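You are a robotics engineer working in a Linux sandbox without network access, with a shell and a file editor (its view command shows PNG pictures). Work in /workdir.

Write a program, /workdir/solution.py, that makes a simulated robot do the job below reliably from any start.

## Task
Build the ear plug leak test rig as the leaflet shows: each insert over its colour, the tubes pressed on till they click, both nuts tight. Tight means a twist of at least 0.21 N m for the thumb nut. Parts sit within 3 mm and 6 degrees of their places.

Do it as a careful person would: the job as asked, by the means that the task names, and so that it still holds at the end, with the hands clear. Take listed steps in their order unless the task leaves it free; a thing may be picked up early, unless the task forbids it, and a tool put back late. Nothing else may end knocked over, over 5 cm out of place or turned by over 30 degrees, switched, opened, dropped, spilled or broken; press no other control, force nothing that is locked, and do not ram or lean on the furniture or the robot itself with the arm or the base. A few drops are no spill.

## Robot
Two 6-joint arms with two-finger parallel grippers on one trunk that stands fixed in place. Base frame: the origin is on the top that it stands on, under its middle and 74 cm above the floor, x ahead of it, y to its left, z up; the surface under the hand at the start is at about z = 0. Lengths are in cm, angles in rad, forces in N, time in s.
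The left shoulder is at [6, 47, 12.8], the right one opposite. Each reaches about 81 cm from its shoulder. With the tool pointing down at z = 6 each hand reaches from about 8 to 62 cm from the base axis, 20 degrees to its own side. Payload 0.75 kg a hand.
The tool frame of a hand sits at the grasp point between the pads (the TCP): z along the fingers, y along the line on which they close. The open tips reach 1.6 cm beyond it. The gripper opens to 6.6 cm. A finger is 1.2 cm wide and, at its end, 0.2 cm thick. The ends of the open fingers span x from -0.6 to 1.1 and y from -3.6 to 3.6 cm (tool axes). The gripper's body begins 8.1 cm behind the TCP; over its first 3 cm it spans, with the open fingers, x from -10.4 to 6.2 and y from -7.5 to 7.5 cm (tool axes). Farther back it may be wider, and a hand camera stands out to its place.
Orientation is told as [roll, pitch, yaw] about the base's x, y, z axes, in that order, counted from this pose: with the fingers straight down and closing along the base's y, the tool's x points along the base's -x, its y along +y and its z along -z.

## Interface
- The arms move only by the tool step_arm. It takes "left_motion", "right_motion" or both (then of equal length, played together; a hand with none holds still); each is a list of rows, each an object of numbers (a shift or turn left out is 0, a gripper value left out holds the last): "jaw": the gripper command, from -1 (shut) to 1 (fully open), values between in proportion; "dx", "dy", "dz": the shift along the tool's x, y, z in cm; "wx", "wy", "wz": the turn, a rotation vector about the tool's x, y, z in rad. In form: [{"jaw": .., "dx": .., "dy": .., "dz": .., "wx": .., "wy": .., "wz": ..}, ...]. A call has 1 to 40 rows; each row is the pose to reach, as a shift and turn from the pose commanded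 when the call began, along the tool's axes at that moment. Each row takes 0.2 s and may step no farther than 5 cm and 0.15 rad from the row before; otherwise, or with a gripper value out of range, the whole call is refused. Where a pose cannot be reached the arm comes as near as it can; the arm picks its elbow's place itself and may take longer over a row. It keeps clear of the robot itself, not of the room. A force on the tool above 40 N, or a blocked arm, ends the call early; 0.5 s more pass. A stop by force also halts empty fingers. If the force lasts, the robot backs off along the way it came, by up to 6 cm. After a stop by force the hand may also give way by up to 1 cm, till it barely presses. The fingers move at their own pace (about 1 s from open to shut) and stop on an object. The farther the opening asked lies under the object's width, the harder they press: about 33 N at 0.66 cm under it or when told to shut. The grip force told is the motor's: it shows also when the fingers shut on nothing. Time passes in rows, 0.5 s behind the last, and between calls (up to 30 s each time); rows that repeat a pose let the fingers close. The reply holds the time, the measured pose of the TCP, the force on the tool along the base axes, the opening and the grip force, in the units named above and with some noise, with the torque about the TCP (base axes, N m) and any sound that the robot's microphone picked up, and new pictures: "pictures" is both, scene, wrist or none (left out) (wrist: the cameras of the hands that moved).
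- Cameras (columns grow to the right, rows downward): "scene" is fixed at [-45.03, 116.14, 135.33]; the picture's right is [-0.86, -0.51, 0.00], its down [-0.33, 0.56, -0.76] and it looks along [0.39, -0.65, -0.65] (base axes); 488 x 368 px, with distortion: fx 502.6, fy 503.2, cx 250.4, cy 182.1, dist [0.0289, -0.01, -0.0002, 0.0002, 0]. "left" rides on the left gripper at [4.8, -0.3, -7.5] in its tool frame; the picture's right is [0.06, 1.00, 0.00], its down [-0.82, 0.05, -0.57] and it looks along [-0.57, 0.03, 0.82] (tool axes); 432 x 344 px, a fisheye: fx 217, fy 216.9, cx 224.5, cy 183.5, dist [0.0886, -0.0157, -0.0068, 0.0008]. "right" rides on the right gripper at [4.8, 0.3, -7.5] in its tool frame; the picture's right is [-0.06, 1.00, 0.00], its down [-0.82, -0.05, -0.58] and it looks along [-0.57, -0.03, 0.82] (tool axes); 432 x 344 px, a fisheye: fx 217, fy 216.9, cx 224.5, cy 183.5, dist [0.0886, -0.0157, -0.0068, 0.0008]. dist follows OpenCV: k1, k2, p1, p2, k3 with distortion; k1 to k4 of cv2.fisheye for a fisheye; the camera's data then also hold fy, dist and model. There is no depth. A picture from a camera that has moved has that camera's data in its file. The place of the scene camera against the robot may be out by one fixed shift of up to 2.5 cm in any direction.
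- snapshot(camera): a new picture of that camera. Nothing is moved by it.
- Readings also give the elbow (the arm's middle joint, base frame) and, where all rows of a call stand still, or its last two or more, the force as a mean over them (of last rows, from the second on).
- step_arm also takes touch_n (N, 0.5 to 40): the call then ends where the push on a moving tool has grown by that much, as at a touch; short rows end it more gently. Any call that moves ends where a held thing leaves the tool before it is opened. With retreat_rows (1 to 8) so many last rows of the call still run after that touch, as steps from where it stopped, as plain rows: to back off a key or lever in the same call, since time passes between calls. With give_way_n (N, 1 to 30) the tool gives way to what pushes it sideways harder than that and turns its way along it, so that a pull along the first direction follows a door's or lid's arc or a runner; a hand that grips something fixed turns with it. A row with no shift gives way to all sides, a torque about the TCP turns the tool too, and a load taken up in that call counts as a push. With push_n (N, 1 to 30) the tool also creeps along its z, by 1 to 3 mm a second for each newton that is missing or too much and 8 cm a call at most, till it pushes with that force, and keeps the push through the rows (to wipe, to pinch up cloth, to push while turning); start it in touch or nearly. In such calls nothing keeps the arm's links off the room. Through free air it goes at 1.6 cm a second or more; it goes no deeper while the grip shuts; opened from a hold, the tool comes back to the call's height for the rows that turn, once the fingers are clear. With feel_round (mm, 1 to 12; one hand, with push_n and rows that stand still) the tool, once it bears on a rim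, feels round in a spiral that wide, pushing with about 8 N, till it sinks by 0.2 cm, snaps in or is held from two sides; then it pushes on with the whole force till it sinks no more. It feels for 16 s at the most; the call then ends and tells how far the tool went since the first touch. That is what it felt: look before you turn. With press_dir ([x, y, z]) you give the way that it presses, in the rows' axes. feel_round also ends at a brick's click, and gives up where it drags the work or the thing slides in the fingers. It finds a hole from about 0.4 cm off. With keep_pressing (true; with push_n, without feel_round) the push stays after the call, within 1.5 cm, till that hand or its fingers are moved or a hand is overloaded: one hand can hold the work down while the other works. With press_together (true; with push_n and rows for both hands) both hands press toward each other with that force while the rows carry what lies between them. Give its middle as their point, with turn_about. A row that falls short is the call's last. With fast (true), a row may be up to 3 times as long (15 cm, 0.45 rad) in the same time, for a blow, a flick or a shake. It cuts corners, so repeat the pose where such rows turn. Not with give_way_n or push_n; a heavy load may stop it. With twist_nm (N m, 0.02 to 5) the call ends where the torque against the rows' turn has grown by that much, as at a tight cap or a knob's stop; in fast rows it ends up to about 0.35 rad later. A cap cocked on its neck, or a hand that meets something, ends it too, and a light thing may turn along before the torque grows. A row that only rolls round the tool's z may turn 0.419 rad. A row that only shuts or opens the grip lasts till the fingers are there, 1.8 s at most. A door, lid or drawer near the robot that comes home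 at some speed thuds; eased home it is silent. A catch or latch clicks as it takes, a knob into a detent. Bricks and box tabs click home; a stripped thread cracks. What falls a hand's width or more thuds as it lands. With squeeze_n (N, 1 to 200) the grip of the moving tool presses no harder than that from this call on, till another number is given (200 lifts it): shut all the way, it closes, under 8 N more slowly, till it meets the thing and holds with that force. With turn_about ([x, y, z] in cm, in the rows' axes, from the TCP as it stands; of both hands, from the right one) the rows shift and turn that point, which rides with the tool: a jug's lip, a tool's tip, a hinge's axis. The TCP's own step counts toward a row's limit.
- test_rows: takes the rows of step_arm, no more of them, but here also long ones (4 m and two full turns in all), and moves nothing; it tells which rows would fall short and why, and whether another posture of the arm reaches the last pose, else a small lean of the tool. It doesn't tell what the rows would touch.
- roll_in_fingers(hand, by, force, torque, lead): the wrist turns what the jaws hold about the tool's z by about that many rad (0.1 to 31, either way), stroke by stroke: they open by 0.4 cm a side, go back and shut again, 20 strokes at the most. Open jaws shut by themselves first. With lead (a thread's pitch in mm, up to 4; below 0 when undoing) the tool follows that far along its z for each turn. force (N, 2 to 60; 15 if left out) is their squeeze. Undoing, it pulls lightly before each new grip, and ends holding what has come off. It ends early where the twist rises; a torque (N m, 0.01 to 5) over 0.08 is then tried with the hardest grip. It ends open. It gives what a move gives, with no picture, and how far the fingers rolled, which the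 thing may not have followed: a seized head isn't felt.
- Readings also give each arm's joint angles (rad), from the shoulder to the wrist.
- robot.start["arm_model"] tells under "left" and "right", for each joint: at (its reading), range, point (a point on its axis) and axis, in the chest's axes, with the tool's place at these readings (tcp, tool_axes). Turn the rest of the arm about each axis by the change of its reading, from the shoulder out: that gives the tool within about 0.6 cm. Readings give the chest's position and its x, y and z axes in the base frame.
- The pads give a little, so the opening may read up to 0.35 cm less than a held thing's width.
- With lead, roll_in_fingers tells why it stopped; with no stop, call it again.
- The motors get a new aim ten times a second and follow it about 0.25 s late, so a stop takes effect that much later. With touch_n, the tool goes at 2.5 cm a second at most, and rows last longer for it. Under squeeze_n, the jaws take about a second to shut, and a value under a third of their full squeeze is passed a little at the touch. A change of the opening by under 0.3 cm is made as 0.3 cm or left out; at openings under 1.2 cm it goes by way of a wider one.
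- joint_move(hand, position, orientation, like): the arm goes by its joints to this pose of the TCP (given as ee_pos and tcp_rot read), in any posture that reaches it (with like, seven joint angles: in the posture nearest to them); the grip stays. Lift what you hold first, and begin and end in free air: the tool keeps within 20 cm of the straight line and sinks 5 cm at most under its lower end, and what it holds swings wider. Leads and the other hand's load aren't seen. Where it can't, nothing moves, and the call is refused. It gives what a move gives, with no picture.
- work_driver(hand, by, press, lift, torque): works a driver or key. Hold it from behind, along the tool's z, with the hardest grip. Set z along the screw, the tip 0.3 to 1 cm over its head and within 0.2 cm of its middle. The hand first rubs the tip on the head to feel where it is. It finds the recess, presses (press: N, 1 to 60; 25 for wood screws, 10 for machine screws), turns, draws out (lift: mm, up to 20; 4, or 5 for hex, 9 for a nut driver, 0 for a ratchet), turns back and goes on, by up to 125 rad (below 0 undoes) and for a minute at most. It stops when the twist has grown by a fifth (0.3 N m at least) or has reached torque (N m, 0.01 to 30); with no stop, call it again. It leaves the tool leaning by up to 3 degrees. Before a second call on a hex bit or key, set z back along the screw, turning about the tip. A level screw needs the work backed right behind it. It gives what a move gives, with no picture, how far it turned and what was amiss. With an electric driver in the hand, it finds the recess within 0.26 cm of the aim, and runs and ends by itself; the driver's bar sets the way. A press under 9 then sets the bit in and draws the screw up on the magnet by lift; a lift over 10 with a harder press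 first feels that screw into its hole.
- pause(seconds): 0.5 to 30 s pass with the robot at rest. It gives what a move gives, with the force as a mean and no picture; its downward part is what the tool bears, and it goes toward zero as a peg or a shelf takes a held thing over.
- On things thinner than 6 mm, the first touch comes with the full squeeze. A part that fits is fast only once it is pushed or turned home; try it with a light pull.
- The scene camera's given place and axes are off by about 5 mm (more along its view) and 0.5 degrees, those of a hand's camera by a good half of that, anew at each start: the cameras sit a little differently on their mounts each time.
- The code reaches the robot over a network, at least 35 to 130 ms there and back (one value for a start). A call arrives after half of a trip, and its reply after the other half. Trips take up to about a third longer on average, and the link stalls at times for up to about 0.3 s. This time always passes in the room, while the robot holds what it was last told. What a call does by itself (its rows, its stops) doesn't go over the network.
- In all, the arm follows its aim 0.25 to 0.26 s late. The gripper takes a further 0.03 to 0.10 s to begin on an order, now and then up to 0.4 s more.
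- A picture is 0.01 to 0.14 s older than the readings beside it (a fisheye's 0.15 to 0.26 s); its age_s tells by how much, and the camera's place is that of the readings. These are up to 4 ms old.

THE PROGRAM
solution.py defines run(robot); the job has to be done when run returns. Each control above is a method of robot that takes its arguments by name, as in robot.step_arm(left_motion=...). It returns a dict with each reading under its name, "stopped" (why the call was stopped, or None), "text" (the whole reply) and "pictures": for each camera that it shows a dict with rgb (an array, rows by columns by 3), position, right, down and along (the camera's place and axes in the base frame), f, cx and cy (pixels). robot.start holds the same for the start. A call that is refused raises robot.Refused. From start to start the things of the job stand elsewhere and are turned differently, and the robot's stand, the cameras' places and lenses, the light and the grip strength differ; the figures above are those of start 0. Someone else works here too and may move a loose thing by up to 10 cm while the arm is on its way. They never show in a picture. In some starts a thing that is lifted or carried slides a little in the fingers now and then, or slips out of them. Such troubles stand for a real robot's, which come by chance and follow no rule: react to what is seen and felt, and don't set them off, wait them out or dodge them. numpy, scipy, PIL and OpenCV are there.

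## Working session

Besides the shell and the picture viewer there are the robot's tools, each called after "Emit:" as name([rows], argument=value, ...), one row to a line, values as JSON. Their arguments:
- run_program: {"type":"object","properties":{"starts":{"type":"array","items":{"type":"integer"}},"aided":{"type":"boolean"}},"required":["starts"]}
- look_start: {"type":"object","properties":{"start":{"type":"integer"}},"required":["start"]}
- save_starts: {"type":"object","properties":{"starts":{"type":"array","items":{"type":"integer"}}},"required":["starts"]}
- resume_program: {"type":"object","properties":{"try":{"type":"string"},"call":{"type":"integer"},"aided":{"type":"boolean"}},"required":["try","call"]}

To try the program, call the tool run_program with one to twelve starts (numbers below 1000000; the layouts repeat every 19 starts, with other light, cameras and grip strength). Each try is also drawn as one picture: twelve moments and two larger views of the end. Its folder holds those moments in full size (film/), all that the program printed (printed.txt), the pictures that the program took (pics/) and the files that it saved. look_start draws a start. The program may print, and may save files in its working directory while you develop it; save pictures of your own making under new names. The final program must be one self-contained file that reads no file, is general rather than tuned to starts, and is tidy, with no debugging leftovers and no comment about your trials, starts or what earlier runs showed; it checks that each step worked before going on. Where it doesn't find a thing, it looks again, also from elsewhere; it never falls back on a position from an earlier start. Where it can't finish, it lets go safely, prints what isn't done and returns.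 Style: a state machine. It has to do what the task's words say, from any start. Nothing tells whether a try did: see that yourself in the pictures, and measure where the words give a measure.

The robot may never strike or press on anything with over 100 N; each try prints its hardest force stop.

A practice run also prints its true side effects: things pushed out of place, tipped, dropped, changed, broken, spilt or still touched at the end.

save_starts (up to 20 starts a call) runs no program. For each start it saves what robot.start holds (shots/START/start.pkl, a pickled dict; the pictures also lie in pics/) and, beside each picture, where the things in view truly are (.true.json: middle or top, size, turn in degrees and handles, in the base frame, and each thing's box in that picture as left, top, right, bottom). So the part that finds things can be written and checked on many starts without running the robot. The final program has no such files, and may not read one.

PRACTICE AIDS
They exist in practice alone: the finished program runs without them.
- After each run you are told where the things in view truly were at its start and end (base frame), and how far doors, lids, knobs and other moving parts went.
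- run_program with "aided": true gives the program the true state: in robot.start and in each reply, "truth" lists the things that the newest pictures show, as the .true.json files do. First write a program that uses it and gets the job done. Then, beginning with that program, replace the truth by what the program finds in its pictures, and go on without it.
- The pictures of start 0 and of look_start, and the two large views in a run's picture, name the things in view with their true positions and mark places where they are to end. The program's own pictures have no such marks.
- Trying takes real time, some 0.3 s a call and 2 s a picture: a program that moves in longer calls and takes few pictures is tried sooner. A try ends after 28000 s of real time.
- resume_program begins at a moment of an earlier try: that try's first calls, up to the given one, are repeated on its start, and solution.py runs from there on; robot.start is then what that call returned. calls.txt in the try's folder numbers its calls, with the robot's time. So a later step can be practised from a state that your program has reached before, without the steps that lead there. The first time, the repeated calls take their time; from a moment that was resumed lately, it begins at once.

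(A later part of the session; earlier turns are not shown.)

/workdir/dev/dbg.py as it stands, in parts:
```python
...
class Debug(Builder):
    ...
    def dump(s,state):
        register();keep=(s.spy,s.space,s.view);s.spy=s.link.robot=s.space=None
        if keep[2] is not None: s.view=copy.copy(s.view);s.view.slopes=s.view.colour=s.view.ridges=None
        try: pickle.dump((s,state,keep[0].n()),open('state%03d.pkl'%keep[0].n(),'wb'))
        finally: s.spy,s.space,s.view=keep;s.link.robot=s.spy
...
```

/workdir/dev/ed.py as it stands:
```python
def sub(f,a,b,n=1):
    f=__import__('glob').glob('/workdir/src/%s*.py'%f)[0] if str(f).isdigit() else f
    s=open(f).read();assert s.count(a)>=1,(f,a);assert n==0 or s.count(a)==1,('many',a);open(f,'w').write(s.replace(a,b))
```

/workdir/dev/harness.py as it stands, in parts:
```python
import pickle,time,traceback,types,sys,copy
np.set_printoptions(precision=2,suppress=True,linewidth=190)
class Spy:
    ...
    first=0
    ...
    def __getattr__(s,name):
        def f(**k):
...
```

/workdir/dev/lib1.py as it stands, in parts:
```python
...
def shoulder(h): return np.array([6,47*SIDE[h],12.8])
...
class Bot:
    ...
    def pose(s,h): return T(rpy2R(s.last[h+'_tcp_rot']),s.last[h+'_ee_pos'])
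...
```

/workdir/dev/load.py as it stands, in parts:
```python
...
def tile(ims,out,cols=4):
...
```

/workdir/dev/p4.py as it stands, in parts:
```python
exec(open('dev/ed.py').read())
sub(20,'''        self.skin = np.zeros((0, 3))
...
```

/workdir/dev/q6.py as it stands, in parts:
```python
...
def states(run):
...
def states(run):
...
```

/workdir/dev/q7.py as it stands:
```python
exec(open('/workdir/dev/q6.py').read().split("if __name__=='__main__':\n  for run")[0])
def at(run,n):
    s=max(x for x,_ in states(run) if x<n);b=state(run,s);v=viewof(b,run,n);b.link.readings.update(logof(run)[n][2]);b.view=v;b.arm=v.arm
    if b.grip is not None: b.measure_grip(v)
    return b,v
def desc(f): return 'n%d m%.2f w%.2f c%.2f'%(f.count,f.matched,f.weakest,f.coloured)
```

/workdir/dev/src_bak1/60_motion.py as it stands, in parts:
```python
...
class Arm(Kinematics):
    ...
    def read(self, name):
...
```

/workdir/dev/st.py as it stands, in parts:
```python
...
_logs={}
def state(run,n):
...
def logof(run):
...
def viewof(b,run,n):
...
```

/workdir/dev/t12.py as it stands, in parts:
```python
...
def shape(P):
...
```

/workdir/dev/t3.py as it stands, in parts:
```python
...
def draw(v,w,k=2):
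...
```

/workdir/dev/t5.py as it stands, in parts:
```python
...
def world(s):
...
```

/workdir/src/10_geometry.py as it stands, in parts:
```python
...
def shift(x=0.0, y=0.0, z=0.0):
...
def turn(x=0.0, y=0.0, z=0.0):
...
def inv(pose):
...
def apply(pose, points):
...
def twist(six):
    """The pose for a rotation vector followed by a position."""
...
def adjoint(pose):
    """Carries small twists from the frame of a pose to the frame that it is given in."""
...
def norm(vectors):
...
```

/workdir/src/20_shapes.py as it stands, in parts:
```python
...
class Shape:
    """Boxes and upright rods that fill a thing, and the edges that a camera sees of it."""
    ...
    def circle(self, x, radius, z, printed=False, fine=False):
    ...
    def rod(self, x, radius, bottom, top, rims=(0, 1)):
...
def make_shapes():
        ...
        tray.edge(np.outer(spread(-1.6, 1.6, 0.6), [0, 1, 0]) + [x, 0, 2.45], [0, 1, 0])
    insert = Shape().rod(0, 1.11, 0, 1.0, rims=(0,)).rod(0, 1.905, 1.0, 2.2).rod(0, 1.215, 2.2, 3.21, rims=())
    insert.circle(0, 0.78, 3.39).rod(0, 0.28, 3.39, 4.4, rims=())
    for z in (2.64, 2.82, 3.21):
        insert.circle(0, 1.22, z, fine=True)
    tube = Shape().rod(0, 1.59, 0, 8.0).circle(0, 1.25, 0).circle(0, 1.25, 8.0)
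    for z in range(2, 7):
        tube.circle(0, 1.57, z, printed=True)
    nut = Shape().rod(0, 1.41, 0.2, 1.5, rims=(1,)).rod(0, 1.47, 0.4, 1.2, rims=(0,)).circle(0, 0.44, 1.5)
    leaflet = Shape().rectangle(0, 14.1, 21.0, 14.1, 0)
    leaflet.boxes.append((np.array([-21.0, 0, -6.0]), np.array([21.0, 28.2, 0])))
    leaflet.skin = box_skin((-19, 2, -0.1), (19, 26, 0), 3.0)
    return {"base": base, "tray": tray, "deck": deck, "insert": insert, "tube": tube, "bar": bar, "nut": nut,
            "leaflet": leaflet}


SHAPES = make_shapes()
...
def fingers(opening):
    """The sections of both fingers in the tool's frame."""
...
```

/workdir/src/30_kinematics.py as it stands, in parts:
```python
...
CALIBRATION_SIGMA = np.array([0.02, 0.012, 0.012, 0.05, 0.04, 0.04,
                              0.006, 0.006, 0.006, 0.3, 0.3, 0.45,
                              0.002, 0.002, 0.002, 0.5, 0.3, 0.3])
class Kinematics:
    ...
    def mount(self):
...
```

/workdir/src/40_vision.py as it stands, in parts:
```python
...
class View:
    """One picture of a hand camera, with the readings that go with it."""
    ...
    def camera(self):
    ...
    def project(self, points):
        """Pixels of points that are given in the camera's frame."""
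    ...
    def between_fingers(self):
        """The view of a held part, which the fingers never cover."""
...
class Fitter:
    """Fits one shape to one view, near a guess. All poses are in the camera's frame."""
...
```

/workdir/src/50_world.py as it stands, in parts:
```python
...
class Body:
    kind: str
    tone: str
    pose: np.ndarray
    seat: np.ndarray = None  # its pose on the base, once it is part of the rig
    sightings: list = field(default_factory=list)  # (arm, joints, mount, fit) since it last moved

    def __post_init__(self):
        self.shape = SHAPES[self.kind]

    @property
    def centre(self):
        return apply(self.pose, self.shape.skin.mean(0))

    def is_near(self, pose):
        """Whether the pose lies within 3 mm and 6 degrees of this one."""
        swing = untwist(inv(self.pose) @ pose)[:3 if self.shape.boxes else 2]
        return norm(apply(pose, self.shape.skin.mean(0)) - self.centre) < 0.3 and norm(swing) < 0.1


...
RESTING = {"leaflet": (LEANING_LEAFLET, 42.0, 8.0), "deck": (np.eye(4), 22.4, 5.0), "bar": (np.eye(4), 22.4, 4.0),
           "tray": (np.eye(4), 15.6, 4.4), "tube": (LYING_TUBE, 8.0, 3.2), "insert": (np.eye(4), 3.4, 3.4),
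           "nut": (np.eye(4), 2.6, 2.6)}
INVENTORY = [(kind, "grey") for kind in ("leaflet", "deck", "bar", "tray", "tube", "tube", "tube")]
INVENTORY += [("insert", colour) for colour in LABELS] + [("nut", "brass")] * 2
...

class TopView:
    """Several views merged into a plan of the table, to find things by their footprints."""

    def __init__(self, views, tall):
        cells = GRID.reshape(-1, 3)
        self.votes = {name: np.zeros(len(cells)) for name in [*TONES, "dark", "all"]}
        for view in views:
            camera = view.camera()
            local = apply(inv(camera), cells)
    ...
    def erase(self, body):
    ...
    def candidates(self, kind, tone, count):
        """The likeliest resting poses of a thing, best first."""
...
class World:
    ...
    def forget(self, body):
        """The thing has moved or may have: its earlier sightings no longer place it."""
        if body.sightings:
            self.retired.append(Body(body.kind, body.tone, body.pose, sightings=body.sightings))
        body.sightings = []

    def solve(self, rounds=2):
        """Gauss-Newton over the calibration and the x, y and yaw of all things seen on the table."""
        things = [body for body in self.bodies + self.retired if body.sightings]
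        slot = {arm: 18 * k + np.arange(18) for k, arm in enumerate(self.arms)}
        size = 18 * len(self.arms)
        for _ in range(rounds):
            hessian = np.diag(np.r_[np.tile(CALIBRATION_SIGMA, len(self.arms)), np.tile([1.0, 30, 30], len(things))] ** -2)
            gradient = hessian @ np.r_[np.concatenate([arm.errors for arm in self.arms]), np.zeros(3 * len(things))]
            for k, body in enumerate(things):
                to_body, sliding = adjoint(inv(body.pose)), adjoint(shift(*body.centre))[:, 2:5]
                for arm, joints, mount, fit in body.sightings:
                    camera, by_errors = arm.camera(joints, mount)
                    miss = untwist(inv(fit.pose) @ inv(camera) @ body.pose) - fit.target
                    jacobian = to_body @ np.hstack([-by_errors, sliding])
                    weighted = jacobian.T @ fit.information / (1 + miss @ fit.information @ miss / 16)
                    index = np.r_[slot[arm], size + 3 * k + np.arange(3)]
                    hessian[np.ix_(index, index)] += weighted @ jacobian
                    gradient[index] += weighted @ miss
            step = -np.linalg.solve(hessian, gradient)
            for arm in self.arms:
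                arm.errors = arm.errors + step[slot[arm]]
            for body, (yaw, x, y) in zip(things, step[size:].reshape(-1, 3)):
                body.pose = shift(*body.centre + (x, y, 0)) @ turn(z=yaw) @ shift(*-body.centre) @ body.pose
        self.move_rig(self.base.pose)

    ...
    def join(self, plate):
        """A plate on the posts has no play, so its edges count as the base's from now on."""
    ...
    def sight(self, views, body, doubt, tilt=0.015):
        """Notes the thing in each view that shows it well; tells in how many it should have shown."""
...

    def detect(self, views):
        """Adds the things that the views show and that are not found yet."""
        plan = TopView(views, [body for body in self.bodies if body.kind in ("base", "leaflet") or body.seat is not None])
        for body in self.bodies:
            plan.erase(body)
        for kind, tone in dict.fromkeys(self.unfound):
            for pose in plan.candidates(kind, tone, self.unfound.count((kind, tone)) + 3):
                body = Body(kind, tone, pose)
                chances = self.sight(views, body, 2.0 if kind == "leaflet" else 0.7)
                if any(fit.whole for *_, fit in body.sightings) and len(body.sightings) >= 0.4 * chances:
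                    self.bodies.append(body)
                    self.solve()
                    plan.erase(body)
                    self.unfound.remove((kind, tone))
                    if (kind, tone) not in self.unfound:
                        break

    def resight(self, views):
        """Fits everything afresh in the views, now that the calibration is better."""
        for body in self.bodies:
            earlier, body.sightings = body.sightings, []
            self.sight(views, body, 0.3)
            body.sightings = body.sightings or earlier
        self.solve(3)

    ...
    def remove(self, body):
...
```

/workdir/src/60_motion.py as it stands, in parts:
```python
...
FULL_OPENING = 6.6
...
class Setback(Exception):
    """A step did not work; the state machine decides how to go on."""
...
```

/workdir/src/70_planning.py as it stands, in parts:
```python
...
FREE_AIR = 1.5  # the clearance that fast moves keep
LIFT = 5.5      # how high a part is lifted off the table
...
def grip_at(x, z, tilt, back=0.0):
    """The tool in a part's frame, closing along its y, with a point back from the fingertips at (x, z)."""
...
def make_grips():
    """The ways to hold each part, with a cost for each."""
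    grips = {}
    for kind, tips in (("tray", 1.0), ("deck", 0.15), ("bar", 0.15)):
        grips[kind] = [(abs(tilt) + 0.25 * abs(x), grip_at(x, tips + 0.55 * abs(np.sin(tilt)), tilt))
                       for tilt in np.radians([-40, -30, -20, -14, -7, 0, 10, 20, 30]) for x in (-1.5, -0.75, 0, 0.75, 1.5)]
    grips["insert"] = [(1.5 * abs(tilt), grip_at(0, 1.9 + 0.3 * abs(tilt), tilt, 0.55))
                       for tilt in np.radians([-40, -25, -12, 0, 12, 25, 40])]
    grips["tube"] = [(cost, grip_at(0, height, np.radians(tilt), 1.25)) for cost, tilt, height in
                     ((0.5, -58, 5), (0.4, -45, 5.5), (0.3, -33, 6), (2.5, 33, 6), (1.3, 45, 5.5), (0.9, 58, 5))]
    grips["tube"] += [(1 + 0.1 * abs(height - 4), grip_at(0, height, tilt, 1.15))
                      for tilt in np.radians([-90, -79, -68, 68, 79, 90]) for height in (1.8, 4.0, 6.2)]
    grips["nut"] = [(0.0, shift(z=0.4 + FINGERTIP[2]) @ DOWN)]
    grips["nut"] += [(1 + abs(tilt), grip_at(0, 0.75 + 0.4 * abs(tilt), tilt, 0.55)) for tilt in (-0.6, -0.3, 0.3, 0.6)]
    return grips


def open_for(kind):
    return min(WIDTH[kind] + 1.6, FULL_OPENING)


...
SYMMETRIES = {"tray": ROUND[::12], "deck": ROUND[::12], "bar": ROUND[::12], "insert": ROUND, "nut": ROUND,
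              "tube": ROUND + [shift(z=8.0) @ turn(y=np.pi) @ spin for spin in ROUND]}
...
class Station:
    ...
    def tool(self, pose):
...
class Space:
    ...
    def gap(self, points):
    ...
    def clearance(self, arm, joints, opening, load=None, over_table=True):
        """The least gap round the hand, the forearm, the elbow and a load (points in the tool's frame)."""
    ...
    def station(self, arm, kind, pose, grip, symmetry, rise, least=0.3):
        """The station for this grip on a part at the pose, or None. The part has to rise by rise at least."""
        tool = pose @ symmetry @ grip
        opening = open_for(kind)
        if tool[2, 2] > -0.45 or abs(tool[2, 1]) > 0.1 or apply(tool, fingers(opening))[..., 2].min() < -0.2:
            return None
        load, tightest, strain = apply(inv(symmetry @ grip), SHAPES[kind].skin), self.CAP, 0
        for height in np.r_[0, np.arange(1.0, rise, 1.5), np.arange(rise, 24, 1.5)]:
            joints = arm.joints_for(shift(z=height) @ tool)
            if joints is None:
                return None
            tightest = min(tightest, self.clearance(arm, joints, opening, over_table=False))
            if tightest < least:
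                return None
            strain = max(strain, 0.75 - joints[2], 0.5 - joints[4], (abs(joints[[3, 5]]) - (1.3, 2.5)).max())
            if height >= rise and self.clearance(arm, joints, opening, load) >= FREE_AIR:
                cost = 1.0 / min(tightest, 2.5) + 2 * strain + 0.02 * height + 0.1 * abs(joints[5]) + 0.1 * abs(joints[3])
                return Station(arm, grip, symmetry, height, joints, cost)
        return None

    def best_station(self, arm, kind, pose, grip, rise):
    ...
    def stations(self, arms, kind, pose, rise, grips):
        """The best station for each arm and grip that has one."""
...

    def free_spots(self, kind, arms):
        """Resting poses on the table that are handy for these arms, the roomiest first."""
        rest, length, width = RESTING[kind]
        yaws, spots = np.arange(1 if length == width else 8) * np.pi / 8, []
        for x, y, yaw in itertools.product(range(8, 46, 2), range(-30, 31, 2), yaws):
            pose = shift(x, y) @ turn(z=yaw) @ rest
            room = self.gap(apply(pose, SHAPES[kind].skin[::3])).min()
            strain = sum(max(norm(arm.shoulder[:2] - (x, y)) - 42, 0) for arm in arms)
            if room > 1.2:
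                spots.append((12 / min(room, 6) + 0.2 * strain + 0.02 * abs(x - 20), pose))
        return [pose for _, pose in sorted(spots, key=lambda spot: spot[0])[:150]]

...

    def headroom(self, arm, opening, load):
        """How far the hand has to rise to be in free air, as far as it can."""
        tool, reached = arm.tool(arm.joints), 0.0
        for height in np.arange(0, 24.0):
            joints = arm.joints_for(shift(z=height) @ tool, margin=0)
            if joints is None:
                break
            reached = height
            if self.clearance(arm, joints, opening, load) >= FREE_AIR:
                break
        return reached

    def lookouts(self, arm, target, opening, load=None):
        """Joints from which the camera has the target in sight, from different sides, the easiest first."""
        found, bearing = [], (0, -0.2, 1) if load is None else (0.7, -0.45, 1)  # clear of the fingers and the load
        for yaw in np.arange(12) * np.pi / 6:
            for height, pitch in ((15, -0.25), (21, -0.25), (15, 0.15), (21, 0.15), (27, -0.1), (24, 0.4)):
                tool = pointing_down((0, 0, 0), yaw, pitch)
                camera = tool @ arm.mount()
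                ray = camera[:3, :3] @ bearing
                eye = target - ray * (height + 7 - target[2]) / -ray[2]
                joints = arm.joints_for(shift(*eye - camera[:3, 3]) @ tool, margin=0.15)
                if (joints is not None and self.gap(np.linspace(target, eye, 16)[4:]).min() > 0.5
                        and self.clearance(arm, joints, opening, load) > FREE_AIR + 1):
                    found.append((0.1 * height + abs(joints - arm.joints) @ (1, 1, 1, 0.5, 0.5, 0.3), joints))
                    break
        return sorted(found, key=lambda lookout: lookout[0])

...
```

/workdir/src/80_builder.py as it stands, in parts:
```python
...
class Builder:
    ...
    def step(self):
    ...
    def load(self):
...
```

View /workdir/dev/m.png

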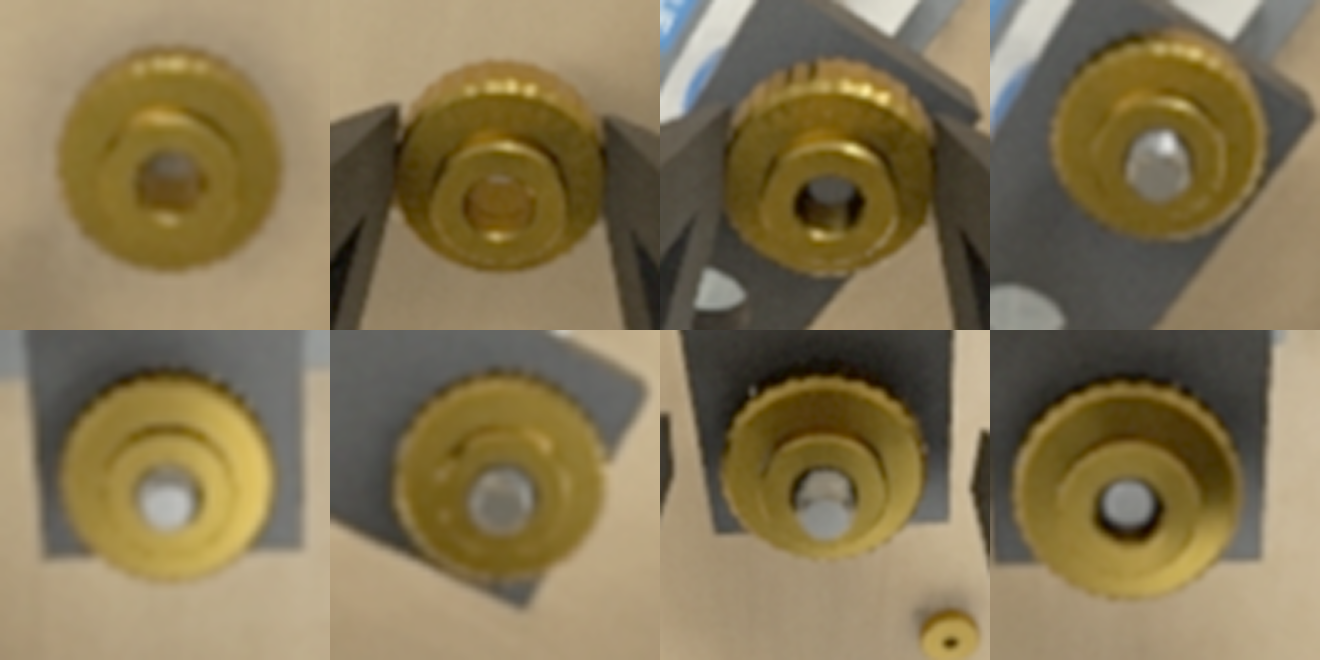

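```bash
cd /workdir && cat dev/q6.py | head -12; grep -n "def upgrade" -A12 dev/replay.py; cat > dev/x3.py <<'E'
exec(open('/workdir/dev/q7.py').read())
# cache the approach and in-hand views of nuts and inserts
out=[]
for run in sorted(r[5:] for r in glob.glob('runs/04[567]_*')):
    S=states(run);L=logof(run)
    for n,name in S:
        if name not in('grasp','carry','arrive'): continue
        b=state(run,n)
        if b.part is None or b.part.kind not in('nut','insert') or b.view is None: continue
        if name!='grasp' and not any(nm=='grasp' and 0<n-m<11 for m,nm in S): continue
        r=L[n][2]
        if not r.get('pictures'): continue
        v=viewof(b,run,n)
        P=inv(v.camera())@b.part.pose if name=='grasp' else inv(v.arm.mount())@inv(b.grip)
        up=inv(v.camera())[:3,2]
        out.append(dict(run=run,n=n,name=name,kind=b.part.kind,tone=b.part.tone))
    _logs.clear()
pickle.dump(out,open('dev/small.pkl','wb'));print(len(out))
E
python dev/x3.py
```

```text
exec(open('/workdir/dev/st.py').read())
def states(run):
    return [(int(w[0][1:]),w[2]) for w in (l.split() for l in open(f'/workdir/runs/{run}/log.txt')) if len(w)>2 and w[0][0]=='#' and w[1][0]=='t' and '/' in w[1]]
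import re as _re
def states(run):
    return [(int(a),b) for a,b in _re.findall(r'#(\d+) t\d+/\d+ (\w+)',open(f'/workdir/runs/{run}/log.txt').read())]
if __name__=='__main__':
  for run in sys.argv[1:]:
    S=states(run);L=logof(run)
    for (s,nm),(e,_) in zip(S,S[1:]):
        if nm not in('run_down','tighten'): continue
        b=state(run,s);o=[];ang=0;prev=None
282
```

```bash
cd /workdir && grep -n "upgrade" dev/*.py | head -3; cat dev/replay.py | head -30; cat dev/load.py
```

```text
dev/harness.py:13:def upgrade(b):
dev/st.py:6:    return upgrade(pickle.load(open(f'/workdir/runs/{run}/state{n:03d}.pkl','rb'))[0])
exec(open('/workdir/dev/load.py').read())
exec(open('/workdir/dev/harness.py').read());exec(open('/workdir/dev/dbg.py').read())
Spy.save=lambda s:None
class Fake:
    class Refused(Exception): pass
    def __init__(s,run): s.log=pickle.load(open(run+'/log.pkl','rb'));s.start=s.log[0][2];s.i=0
    def __getattr__(s,name):
        def f(**k):
            s.i+=1;assert s.log[s.i][0]==name,(s.i,name,s.log[s.i][0]);return s.log[s.i][2]
        return f
if __name__=='__main__':
    import cProfile,pstats
    f=Fake(os.path.abspath(sys.argv[1]));os.makedirs('/tmp/rp',exist_ok=True);os.chdir('/tmp/rp')
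    b=Debug(f);b.verbose=False
    drive(b,b.survey,lambda b,st:st.__name__=='plan')
    p=cProfile.Profile();p.enable();drive(b,b.plan);p.disable()
    pstats.Stats(p).sort_stats('cumtime').print_stats(28)
import pickle,glob,json,sys,time,os
os.environ.setdefault('OMP_NUM_THREADS','1')
import numpy as np
np.set_printoptions(precision=3,suppress=True,linewidth=190)
for _f in sorted(glob.glob('/workdir/src/[0-9]*.py')): exec(compile(open(_f).read(),_f,'exec'))
def truth(s):
    seen={}
    for c in ['scene','left','right']:
        for t in json.load(open(f'/workdir/shots/{s%19}/pics/000_{c}.true.json'))['things']: seen[(t['name'],tuple(t['centre']))]=t
    return list(seen.values())
def tile(ims,out,cols=4):
    ims=list(ims)
    while len(ims)%cols: ims.append(np.zeros_like(ims[0]))
    cv2.imwrite(out,np.vstack([np.hstack(ims[i:i+cols]) for i in range(0,len(ims),cols)]))
PAL=np.array([[60,100,140],[200,200,200],[255,0,0],[0,200,0],[0,80,255],[0,255,255],[255,255,0]],np.uint8)
```

```bash
cd /workdir && cat dev/harness.py; cat > dev/x4.py <<'E'
exec(open('/workdir/dev/q7.py').read())
# small cache: lens + pose for each nut view
out=[]
items=[d for d in pickle.load(open('dev/small.pkl','rb'))]
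last=None
for d in items:
    if d['run']!=last: _logs.clear();last=d['run']
    b=state(d['run'],d['n']);v=viewof(b,d['run'],d['n'])
    if d['name']=='grasp':
        if b.grip is not None: continue
        d['pose']=inv(v.camera())@b.part.pose;d['axes']=inv(v.camera())@shift(*b.part.pose[:3,3])
    else:
        if b.grip is None: continue
        d['pose']=inv(v.arm.mount())@inv(b.grip);d['axes']=inv(v.arm.mount())@shift(z=1.0);v=v.between_fingers()
    d['rgb']=v.lens['rgb'];d['lens']={k:x for k,x in v.lens.items() if k!='rgb'};d['clear']=np.packbits(v.clear);d['tones']=v.tones.astype(np.int8)
    out.append(d)
pickle.dump(out,open('dev/small2.pkl','wb'));print(len(out))
E
python dev/x4.py; ls -la dev/small2.pkl
```

```text
import pickle,time,traceback,types,sys,copy
np.set_printoptions(precision=2,suppress=True,linewidth=190)
class Spy:
    def __init__(s,robot): s.robot=robot;s.start=robot.start;s.Refused=robot.Refused;s.log=[('start',{},robot.start)]
    first=0
    def n(s): return s.first+len(s.log)-1
    def __getattr__(s,name):
        def f(**k):
            r=getattr(s.robot,name)(**k);s.log.append((name,k,r));return r
        return f
    def save(s): pickle.dump(s.log,open('log.pkl','wb'))
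def extra(r): return [l for l in r['text'].split('\n') if not l.startswith(('time','left_','right_','chest','left joints','right joints'))]
def upgrade(b):
    W=b.world
    for x in W.bodies+W.retired+[b.part]:
        if x is not None and 'shape' not in x.__dict__: x.shape=SHAPES[x.kind]
    for x in list(W.bodies):
        if x.kind in('deck','bar') and x.seat is not None and not(x is b.part and getattr(b,'placed',False)): W.join(x)
    return b
282
-rw-r--r-- 1 agent agent 172687339 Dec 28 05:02 dev/small2.pkl
```

```bash
cd /workdir && cat > dev/x5.py <<'E'
exec(open('/workdir/dev/load.py').read())
def mkview(d):
    v=View.__new__(View);v.lens=dict(d['lens'],rgb=d['rgb']);image=cv2.GaussianBlur(d['rgb'].astype(np.float32),(0,0),0.7);v.size=np.array(image.shape[1::-1])
    v.slopes=cv2.Sobel(image,-1,1,0)/8,cv2.Sobel(image,-1,0,1)/8;v.clear=np.unpackbits(d['clear'])[:image.shape[0]*image.shape[1]].reshape(image.shape[:2]).astype(bool);v.tones=d['tones'];v.ridges=None;v.loads=[];return v
D=pickle.load(open('dev/small2.pkl','rb'))
def nut(rh=0.85,zh=0.4):
    s=Shape().rod(0,rh,0,zh,rims=(0,)).rod(0,1.41,zh,1.5,rims=(1,)).rod(0,1.47,zh,1.2,rims=(0,)).circle(0,0.44,1.5).circle(0,0.44,0)
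    return s
FL=shift(z=1.5)@turn(y=np.pi)
if __name__=='__main__':
  old=SHAPES['nut'];s=nut()
  for d in D:
    if d['kind']!='nut': continue
    v=mkview(d);sig=(0.015,0.015,0.2,0.4,0.4,0.1) if d['name']=='grasp' else (0.01,0.05,0.01,0.3,0.05,0.3)
    fs=[Fitter(v,sh,'brass',P,d['axes'],sig).run() for sh,P in((old,d['pose']),(s,d['pose']),(s,d['pose']@FL))]
    print(d['run'][-2:],d['n'],d['name'][:2],' '.join('%d %.2f'%(f.count,f.matched) for f in fs),'| %.0f'%(fs[1].count*(fs[1].matched-.5)-fs[2].count*(fs[2].matched-.5)),end=' ;  ' if d['name']=='grasp' else '\n')
E
python dev/x5.py
```

```text
20 443 gr 66 0.80 66 0.80 84 0.43 | 26 ;  20 451 ca 66 0.85 66 0.85 84 0.55 | 19
23 446 gr 66 0.85 66 0.85 83 0.46 | 27 ;  23 454 ca 65 0.77 65 0.77 84 0.42 | 24
23 528 gr 67 0.94 67 0.94 86 0.22 | 54 ;  23 536 ca 66 0.83 70 0.83 84 0.31 | 39
38 428 gr 65 0.77 65 0.77 83 0.42 | 24 ;  38 436 ca 66 0.79 66 0.79 84 0.39 | 28
38 505 gr 67 0.76 67 0.76 87 0.37 | 29 ;  38 513 ca 66 0.80 70 0.80 85 0.31 | 38
40 493 gr 66 0.77 66 0.77 83 0.51 | 18 ;  40 501 ca 65 0.78 65 0.78 83 0.41 | 26
40 580 gr 66 0.83 66 0.83 86 0.41 | 30 ;  40 588 ca 67 0.81 70 0.80 84 0.31 | 37
40 774 gr 65 0.69 65 0.68 83 0.54 | 8 ;  44 587 gr 66 0.74 66 0.74 85 0.44 | 22 ;  44 595 ca 66 0.80 66 0.80 86 0.28 | 39
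44 677 gr 67 0.79 67 0.79 86 0.35 | 32 ;  44 692 gr 66 0.74 66 0.74 86 0.45 | 20 ;  44 700 ca 67 0.87 71 0.85 84 0.33 | 38
46 451 gr 65 0.83 65 0.83 83 0.55 | 17 ;  46 459 ca 65 0.92 65 0.92 84 0.49 | 29
46 546 gr 66 0.67 66 0.67 83 0.43 | 16 ;  46 554 ca 65 0.83 65 0.83 84 0.48 | 24
47 439 gr 65 0.88 65 0.88 83 0.51 | 24 ;  47 447 ca 66 0.85 66 0.85 82 0.35 | 35
47 576 gr 53 1.00 53 1.00 67 0.69 | 14 ;  47 585 ca 50 0.96 50 0.96 67 0.66 | 12
47 601 gr 65 0.83 65 0.83 83 0.54 | 18 ;  47 609 ca 65 0.82 65 0.82 83 0.48 | 22
48 457 gr 66 0.70 66 0.70 83 0.43 | 19 ;  48 465 ca 65 0.89 65 0.89 84 0.48 | 28
48 545 gr 67 0.75 67 0.75 87 0.33 | 31 ;  48 553 ca 67 0.81 71 0.85 84 0.32 | 40
49 403 gr 65 0.75 65 0.75 83 0.54 | 13 ;  49 411 ca 65 0.68 65 0.68 83 0.41 | 19
49 413 ar 65 0.88 65 0.88 84 0.43 | 30
49 482 gr 55 1.00 55 1.00 67 0.78 | 9 ;  49 490 ca 48 0.98 48 0.98 67 0.73 | 8
49 492 ar 56 0.86 56 0.86 67 0.60 | 14
50 418 gr 65 0.80 65 0.80 83 0.54 | 16 ;  50 426 ca 65 0.78 65 0.78 84 0.45 | 22
50 434 gr 66 0.83 66 0.83 84 0.81 | -4 ;  50 442 ca 66 0.74 66 0.74 84 0.73 | -3
50 444 ar 66 0.68 66 0.67 85 0.76 | -11
50 593 gr 67 0.88 67 0.88 86 0.48 | 28 ;  50 601 ca 66 0.83 66 0.83 86 0.31 | 38
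50 603 ar 66 0.85 66 0.85 86 0.31 | 39
51 461 gr 66 0.77 66 0.77 83 0.51 | 18 ;  51 469 ca 65 0.75 65 0.75 83 0.46 | 20
51 471 ar 65 0.72 65 0.72 83 0.43 | 20
51 555 gr 66 0.77 66 0.77 86 0.24 | 40 ;  51 563 ca 67 0.78 67 0.78 82 0.26 | 38
51 565 ar 67 0.78 67 0.78 82 0.29 | 36
52 431 gr 66 0.83 66 0.83 84 0.54 | 19 ;  52 439 ca 65 0.91 65 0.91 83 0.55 | 22
52 441 ar 65 0.78 65 0.78 83 0.46 | 22
52 520 gr 65 0.75 65 0.75 83 0.63 | 6 ;  52 528 ca 66 0.89 66 0.89 84 0.46 | 29
52 530 ar 65 0.83 65 0.83 82 0.46 | 24
53 430 gr 66 0.80 66 0.80 83 0.55 | 15 ;  53 438 ca 65 0.78 65 0.78 83 0.49 | 19
53 440 ar 65 0.80 65 0.80 84 0.48 | 22
53 509 gr 67 0.69 67 0.69 86 0.30 | 30 ;  53 517 ca 66 0.80 70 0.84 85 0.32 | 40
53 519 ar 66 0.86 70 0.86 85 0.55 | 20
54 445 gr 65 0.86 65 0.86 83 0.57 | 18 ;  54 453 ca 66 0.86 66 0.86 84 0.40 | 32
54 455 ar 66 0.86 66 0.86 83 0.47 | 26
54 528 gr 67 0.79 67 0.79 86 0.37 | 30 ;  54 536 ca 67 0.82 71 0.83 84 0.61 | 15
54 538 ar 67 0.84 72 0.83 84 0.65 | 11
55 480 gr 65 0.74 65 0.74 83 0.59 | 8 ;  55 488 ca 65 0.71 65 0.71 84 0.40 | 22
55 490 ar 65 0.68 65 0.66 83 0.47 | 13
55 567 gr 66 0.89 66 0.89 86 0.45 | 30 ;  55 575 ca 67 0.76 69 0.72 83 0.28 | 34
55 577 ar 67 0.75 70 0.76 85 0.25 | 40
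56 496 gr 66 0.79 66 0.79 83 0.54 | 16 ;  56 504 ca 66 0.74 66 0.74 84 0.37 | 27
56 506 ar 66 0.77 66 0.77 84 0.42 | 25
56 584 gr 66 0.91 66 0.91 83 0.57 | 21 ;  56 592 ca 65 0.75 65 0.75 84 0.44 | 22
56 594 ar 66 0.85 66 0.85 84 0.37 | 34
58 79 gr 65 0.65 65 0.65 84 0.64 | -3 ;  58 87 ca 65 0.86 65 0.86 83 0.41 | 31
58 87 ar 65 0.86 65 0.86 83 0.41 | 31
59 484 gr 66 0.86 66 0.86 83 0.58 | 18 ;  59 492 ca 65 0.92 65 0.92 84 0.48 | 30
59 494 ar 65 0.86 65 0.86 83 0.39 | 33
59 564 gr 66 0.85 66 0.85 86 0.33 | 38 ;  59 572 ca 66 0.79 69 0.83 85 0.34 | 36
59 574 ar 66 0.82 69 0.81 85 0.34 | 35
61 438 gr 66 0.71 66 0.71 84 0.46 | 17 ;  61 446 ca 65 0.86 65 0.86 84 0.45 | 28
61 448 ar 65 0.88 65 0.88 84 0.46 | 28
61 518 gr 67 0.88 67 0.88 86 0.34 | 40 ;  61 526 ca 67 0.84 72 0.81 84 0.33 | 36
61 528 ar 67 0.85 72 0.85 84 0.29 | 43
62 472 gr 58 0.78 58 0.78 67 0.49 | 16 ;  62 480 ca 56 0.95 56 0.95 67 0.57 | 20
62 482 ar 54 0.81 54 0.81 67 0.64 | 7
62 557 gr 66 0.77 66 0.77 82 0.49 | 19 ;  62 565 ca 65 0.72 65 0.72 84 0.39 | 24
62 567 ar 65 0.69 65 0.69 84 0.45 | 16
```

```bash
cd /workdir && cat > dev/x6.py <<'E'
exec(open('/workdir/dev/q7.py').read())
FL=shift(z=1.5)@turn(y=np.pi)
run='047_start50';b=state(run,461);V=[]
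for n in (434,442,444,446,454,456,461,465,479,482,499,581,873,885):
    v=viewof(b,run,n);C=inv(v.camera())
    if n==434: P=C@shift(12.24,8.86,0)
    elif n<460: P=inv(v.arm.mount())@inv(state(run,446).grip)@shift(z=0.45);v=v.between_fingers()
    else: P=C@b.world.base.pose@shift(-9.8,0,17.75 if n<570 else 17.0 if n<600 else 18.0)
    V.append((n,v,P@FL))
def nut(rh=0.85,zh=0.4,rk=1.47,zk=0.5,rd=1.41,hole=0.44,base=False):
    s=Shape().rod(0,rh,0,zh,rims=(0,1) if base else (0,)).rod(0,rd,zh,1.5,rims=(0,1)).rod(0,rk,zk,1.2,rims=()).circle(0,0.44,1.5).circle(0,hole,0)
    return s
def score(show=False,**k):
    s=nut(**k);fs=[Fitter(v,s,'brass',P,P,(0.03,0.03,0.2,0.3,0.3,0.3)).run() for n,v,P in V]
    if show:
        T=[]
        for (n,v,P),f in zip(V,fs):
            u=v.project(apply(f.pose,np.array([0,0,0.7]))).astype(int);o=draw(v,[(s,f.pose)],None,k=4);T.append(cv2.getRectSubPix(o,(300,300),tuple(4.*u)))
        tile(T[:12],'dev/m.png',6)
    return np.mean([f.matched for f in fs]).round(3),np.mean([f.count for f in fs]).round()
if __name__=='__main__':
  for k,vals in dict(rh=(0.75,0.8,0.85,0.9),zh=(0.3,0.4,0.5,0.6),rd=(1.33,1.37,1.41,1.45),hole=(0.4,0.44,0.48),base=(False,True)).items():
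    print(k,[(x,float(score(**{k:x})[0])) for x in vals])
  print(score(True))
E
python dev/x6.py
```

```text
rh [(0.75, 0.706), (0.8, 0.742), (0.85, 0.732), (0.9, 0.767)]
zh [(0.3, 0.741), (0.4, 0.732), (0.5, 0.736), (0.6, 0.766)]
rd [(1.33, 0.757), (1.37, 0.756), (1.41, 0.732), (1.45, 0.771)]
hole [(0.4, 0.725), (0.44, 0.732), (0.48, 0.732)]
base [(False, 0.732), (True, 0.719)]
(np.float64(0.732), np.float64(83.0))
```

View /workdir/dev/m.png

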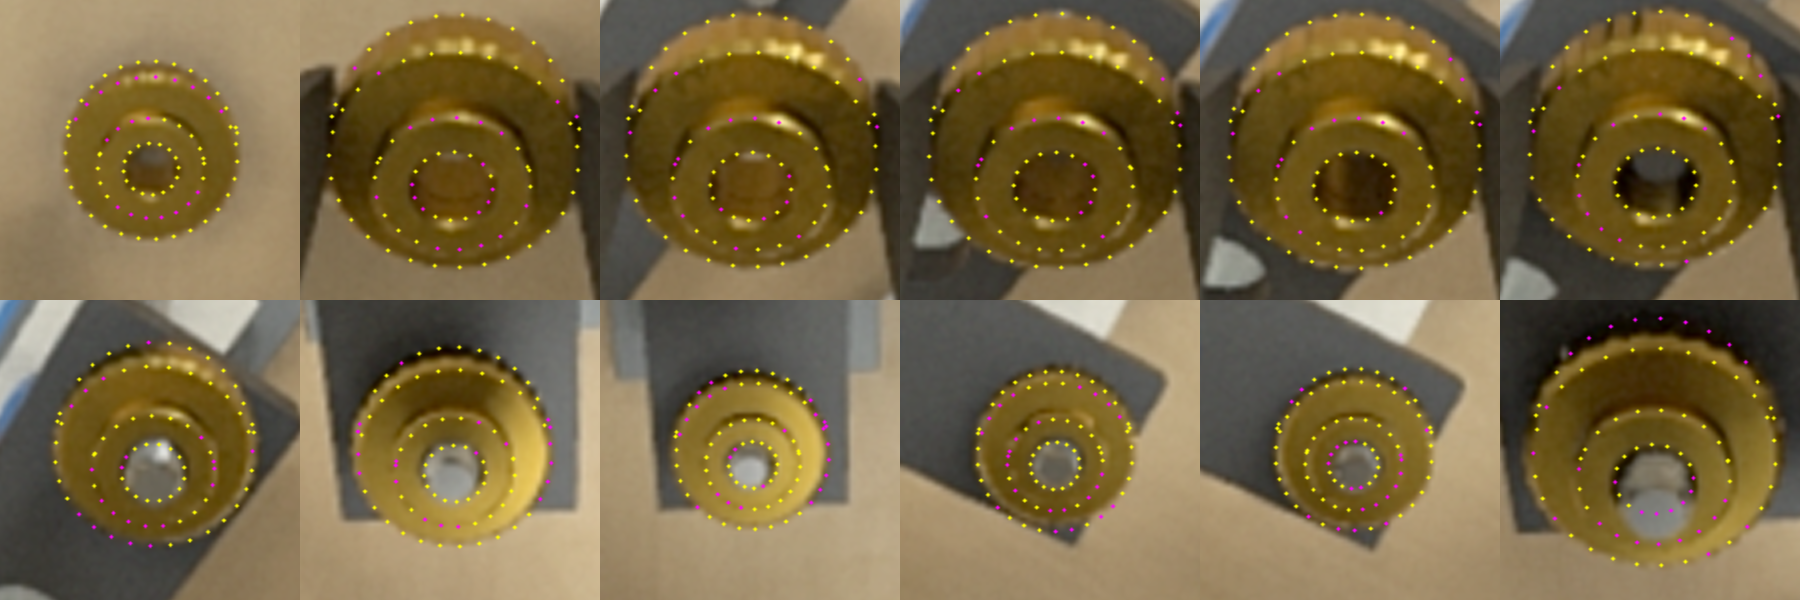

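```bash
cd /workdir && python - <<'E'
exec(open('dev/ed.py').read())
# shapes
sub(20,'''    nut = Shape().rod(0, 1.41, 0.2, 1.5, rims=(1,)).rod(0, 1.47, 0.4, 1.2, rims=(0,)).circle(0, 0.44, 1.5)
''','''    nut = Shape().rod(0, 0.88, 0, 0.45, rims=(0,)).rod(0, 1.41, 0.45, 1.5, rims=(1,)).rod(0, 1.47, 0.42, 1.2, rims=(0,))
    nut.circle(0, 0.44, 0).circle(0, 0.44, 1.5)
''')
# world
sub(50,'''    sightings: list = field(default_factory=list)  # (arm, joints, mount, fit) since it last moved
''','''    fallen: bool = False     # it may lie on something else
    sightings: list = field(default_factory=list)  # (arm, joints, mount, fit) since it last moved
''')
sub(50,'''    def is_near(self, pose):''','''    def freedom(self):
        """How far it may be from its reckoned pose: turns about the x, y and z of the table, and shifts along them."""
        lean = 1.0 if self.fallen and self.kind not in TIPPED else 1e-5
        return lean, lean, 1.0, 30, 30, 30 if self.fallen else 1e-5

    def evidence(self):
        return sum(fit.count * (fit.matched - 0.25) for *_, fit in self.sightings)

    def is_near(self, pose):''')
sub(50,'''INVENTORY = [(kind, "grey")''','''TIPPED = {"insert": (53, 90, 122.5), "nut": (90, 180)}  # the other tilts at which a part comes to rest, in degrees
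INVENTORY = [(kind, "grey")''')
sub(50,'''class TopView:''','''def resting_poses(kind):
    """For each way in which a thing can lie, the usual one first: the poses about the origin that differ."""
    rest, length, width = RESTING[kind]
    ways = [[turn(z=yaw) @ rest for yaw in np.arange(1 if length == width else 8) * np.pi / 8]]
    for tilt in TIPPED.get(kind, ()):
        skin = apply(turn(y=np.radians(tilt)), SHAPES[kind].skin)
        rest = shift(-skin[:, 0].mean(), 0, -skin[:, 2].min()) @ turn(y=np.radians(tilt))
        ways.append([turn(z=yaw) @ rest for yaw in np.arange(1 if tilt == 180 else 8) * np.pi / 4])
    return ways


class TopView:''')
sub(50,'''Body(body.kind, body.tone, body.pose, sightings=body.sightings))''','''copy.copy(body))''')
sub(50,'''over the calibration and the x, y and yaw of all things seen on the table."""''','''over the calibration and the poses of all things seen on the table."""''')
sub(50,'''            hessian = np.diag(np.r_[np.tile(CALIBRATION_SIGMA, len(self.arms)), np.tile([1.0, 30, 30], len(things))] ** -2)
            gradient = hessian @ np.r_[np.concatenate([arm.errors for arm in self.arms]), np.zeros(3 * len(things))]
''','''            hessian = np.diag(np.hstack([CALIBRATION_SIGMA] * len(self.arms) + [body.freedom() for body in things]) ** -2)
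            gradient = hessian @ np.r_[np.concatenate([arm.errors for arm in self.arms]), np.zeros(6 * len(things))]
''')
sub(50,'adjoint(shift(*body.centre))[:, 2:5]','adjoint(shift(*body.centre))')
sub(50,'size + 3 * k + np.arange(3)','size + 6 * k + np.arange(6)')
sub(50,'''            for body, (yaw, x, y) in zip(things, step[size:].reshape(-1, 3)):
                body.pose = shift(*body.centre + (x, y, 0)) @ turn(z=yaw) @ shift(*-body.centre) @ body.pose
''','''            for body, move in zip(things, step[size:].reshape(-1, 6)):
                body.pose = shift(*body.centre) @ twist(move) @ shift(*-body.centre) @ body.pose
''')
s=open('src/50_world.py').read();a=s.index('    def detect(self, views):');z=s.index('    def resight(')
s=s[:a]+'''    def recognise(self, views, guess):
        """Adds a thing near the guess if the views bear it out, and gives it. A fallen one may lie any way up."""
        trials, doubt, tilt = [guess], 2.0 if guess.kind == "leaflet" else 0.7, 0.015
        if guess.fallen and guess.kind in TIPPED:
            trials = [Body(guess.kind, guess.tone, shift(*guess.centre[:2]) @ pose, fallen=True)
                      for way in resting_poses(guess.kind) for pose in way]
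        elif guess.fallen:
            doubt, tilt = 1.2, 0.08
        chances = {body: self.sight(views, body, doubt, tilt) for body in trials}
        body = max(trials, key=Body.evidence)
        if not any(fit.whole for *_, fit in body.sightings) or len(body.sightings) < 0.4 * chances[body]:
            return None
        self.unfound.remove((body.kind, body.tone))
        self.bodies.append(body)
        self.solve(3)
        return body

    def detect(self, views, wanted, fallen=False):
        """Adds those of the wanted things that the views show, and gives them."""
        plan = TopView(views, [body for body in self.bodies if body.kind in ("base", "leaflet") or body.seat is not None])
        for body in self.bodies:
            plan.erase(body)
        found = []
        for (kind, tone), count in Counter(wanted).items():
            for pose in plan.candidates(kind, tone, count + 3):
                if count and (body := self.recognise(views, Body(kind, tone, pose, fallen=fallen))):
                    plan.erase(body)
                    found.append(body)
                    count -= 1
        return found

'''+s[z:]
open('src/50_world.py','w').write(s)
# planning
sub(70,'''                       for tilt in np.radians([-40, -25, -12, 0, 12, 25, 40])]
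''','''                       for tilt in np.radians([-40, -25, -12, 0, 12, 25, 40])]
    grips["insert"] += [(2.0, grip_at(0, 1.6, tilt, 0.7)) for tilt in np.radians([-100, -80, -60, 60, 80, 100])]
''')
sub(70,'''    grips["nut"] += [(1 + abs(tilt), grip_at(0, 0.75 + 0.4 * abs(tilt), tilt, 0.55)) for tilt in (-0.6, -0.3, 0.3, 0.6)]
''','''    grips["nut"] += [(1 + abs(tilt), grip_at(0, min(0.75 + 0.4 * abs(tilt), 1.05), tilt, 0.55))
                     for tilt in np.radians([-80, -45, -34, -17, 17, 34, 45, 80])]
    grips["nut"] += [(cost + 1, shift(z=1.5) @ turn(y=np.pi) @ grip) for cost, grip in grips["nut"]]  # hub up
''')
sub(70,'''def open_for(kind):''','''def from_above(tool):
    return tool[2, 2] < -0.45


def open_for(kind):''')
sub(70,'''        if tool[2, 2] > -0.45 or abs(tool[2, 1]) > 0.1 or apply(tool, fingers(opening))[..., 2].min() < -0.2:
''','''        level = abs(tool[2, 1]) < (0.5 if SHAPES[kind].boxes else 0.135)
        if not (level and from_above(tool)) or apply(tool, fingers(opening))[..., 2].min() < -0.2:
''')
s=open('src/70_planning.py').read();a=s.index('    def free_spots(');z=s.index('    def headroom(')
s=s[:a]+'''    def free_spots(self, kind, rests, arms):
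        """Poses on the table that are handy for these arms, the roomiest first."""
        spots = []
        for x, y, rest in itertools.product(range(8, 46, 2), range(-30, 31, 2), rests):
            pose = shift(x, y) @ rest
            room = self.gap(apply(pose, SHAPES[kind].skin[::3])).min()
            strain = sum(max(norm(arm.shoulder[:2] - (x, y)) - 42, 0) for arm in arms)
            if room > 1.2:
                spots.append((12 / min(room, 6) + 0.2 * strain + 0.02 * abs(x - 20), pose))
        return [pose for _, pose in sorted(spots, key=lambda spot: spot[0])[:150]]

    def leg(self, kind, stations, pose):
        """The cheapest of the stations together with one of the same grip at the pose: (cost, that station, this one)."""
        return min(((station.cost + other.cost, station, other) for station in stations[:4]
                    if (other := self.best_station(station.arm, kind, pose, station.grip, LIFT))),
                   key=lambda option: option[0], default=None)

    def relay(self, kind, picks, drops):
        """A spot on the table for the part, as nearly upright as it can be turned, and if possible one from which
        it can go on to the rig: (pick, drop at the spot, its pose there)."""
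        def usable(stations, arm):
            return sorted((station for station in stations.values() if station.arm is arm and
                           any(from_above(rests[0] @ symmetry @ station.grip) for symmetry in SYMMETRIES[kind])),
                          key=lambda station: station.cost)

        for rests in resting_poses(kind):
            options = []
            for giver, taker in itertools.product(*[dict.fromkeys(arm for arm, _ in ends) for ends in (picks, drops or picks)]):
                givers, takers, served = usable(picks, giver), usable(drops, taker), 0
                for pose in self.free_spots(kind, rests, [giver, taker]) if givers else []:
                    if served < 6 and (first := self.leg(kind, givers, pose)):
                        second = self.leg(kind, takers, pose)
                        options.append((first[0] + (second[0] if second else 100), first[1], first[2], pose))
                        served += second is not None or not takers
            if options:
                return min(options, key=lambda option: option[0])[1:]
        raise Setback("there is no spot to set the part down")

'''+s[z:]
open('src/70_planning.py','w').write(s)
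sub(70,'''    def lookouts(self, arm, target, opening, load=None):''','''    def lookouts(self, arm, target, load, lowest):''')
sub(70,'''            for height, pitch in ((15, -0.25), (21, -0.25), (15, 0.15), (21, 0.15), (27, -0.1), (24, 0.4)):
''','''            for rise, pitch in ((0, -0.25), (6, -0.25), (0, 0.15), (6, 0.15), (12, -0.1), (9, 0.4)):
''')
sub(70,'(height + 7 - target[2])','(lowest + rise - target[2])')
sub(70,'self.clearance(arm, joints, opening, load) > FREE_AIR + 1):','self.clearance(arm, joints, FULL_OPENING, load) > FREE_AIR + 1):')
sub(70,'found.append((0.1 * height +','found.append((0.1 * rise +')
E
head -22 src/10_geometry.py; grep -n "def twist" -A6 src/10_geometry.py
```

```text
"""Builds the ear plug leak test rig: tray, deck, inserts, tubes, clamp bar, thumb nuts.

The hand cameras fit outline models of the parts; the same fits calibrate both arms. Every part
goes through one state machine: find, plan, grasp, carry, seat, release, check.
Lengths are in cm, angles in rad, forces in N. Poses are 4 x 4 matrices in the base frame.
"""
import copy
import itertools
import re
from dataclasses import dataclass, field
from typing import NamedTuple

import cv2
import numpy as np
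from scipy.ndimage import map_coordinates
from scipy.sparse.csgraph import dijkstra
from scipy.spatial.transform import Rotation


# ---------------------------------------------------------------------------------- geometry

def rot(vector):
48:def twist(six):
49-    """The pose for a rotation vector followed by a position."""
50-    return frame(rot(six[:3]), six[3:])
51-
52-
53-def untwist(pose):
54-    return np.r_[Rotation.from_matrix(pose[:3, :3]).as_rotvec(), pose[:3, 3]]
```

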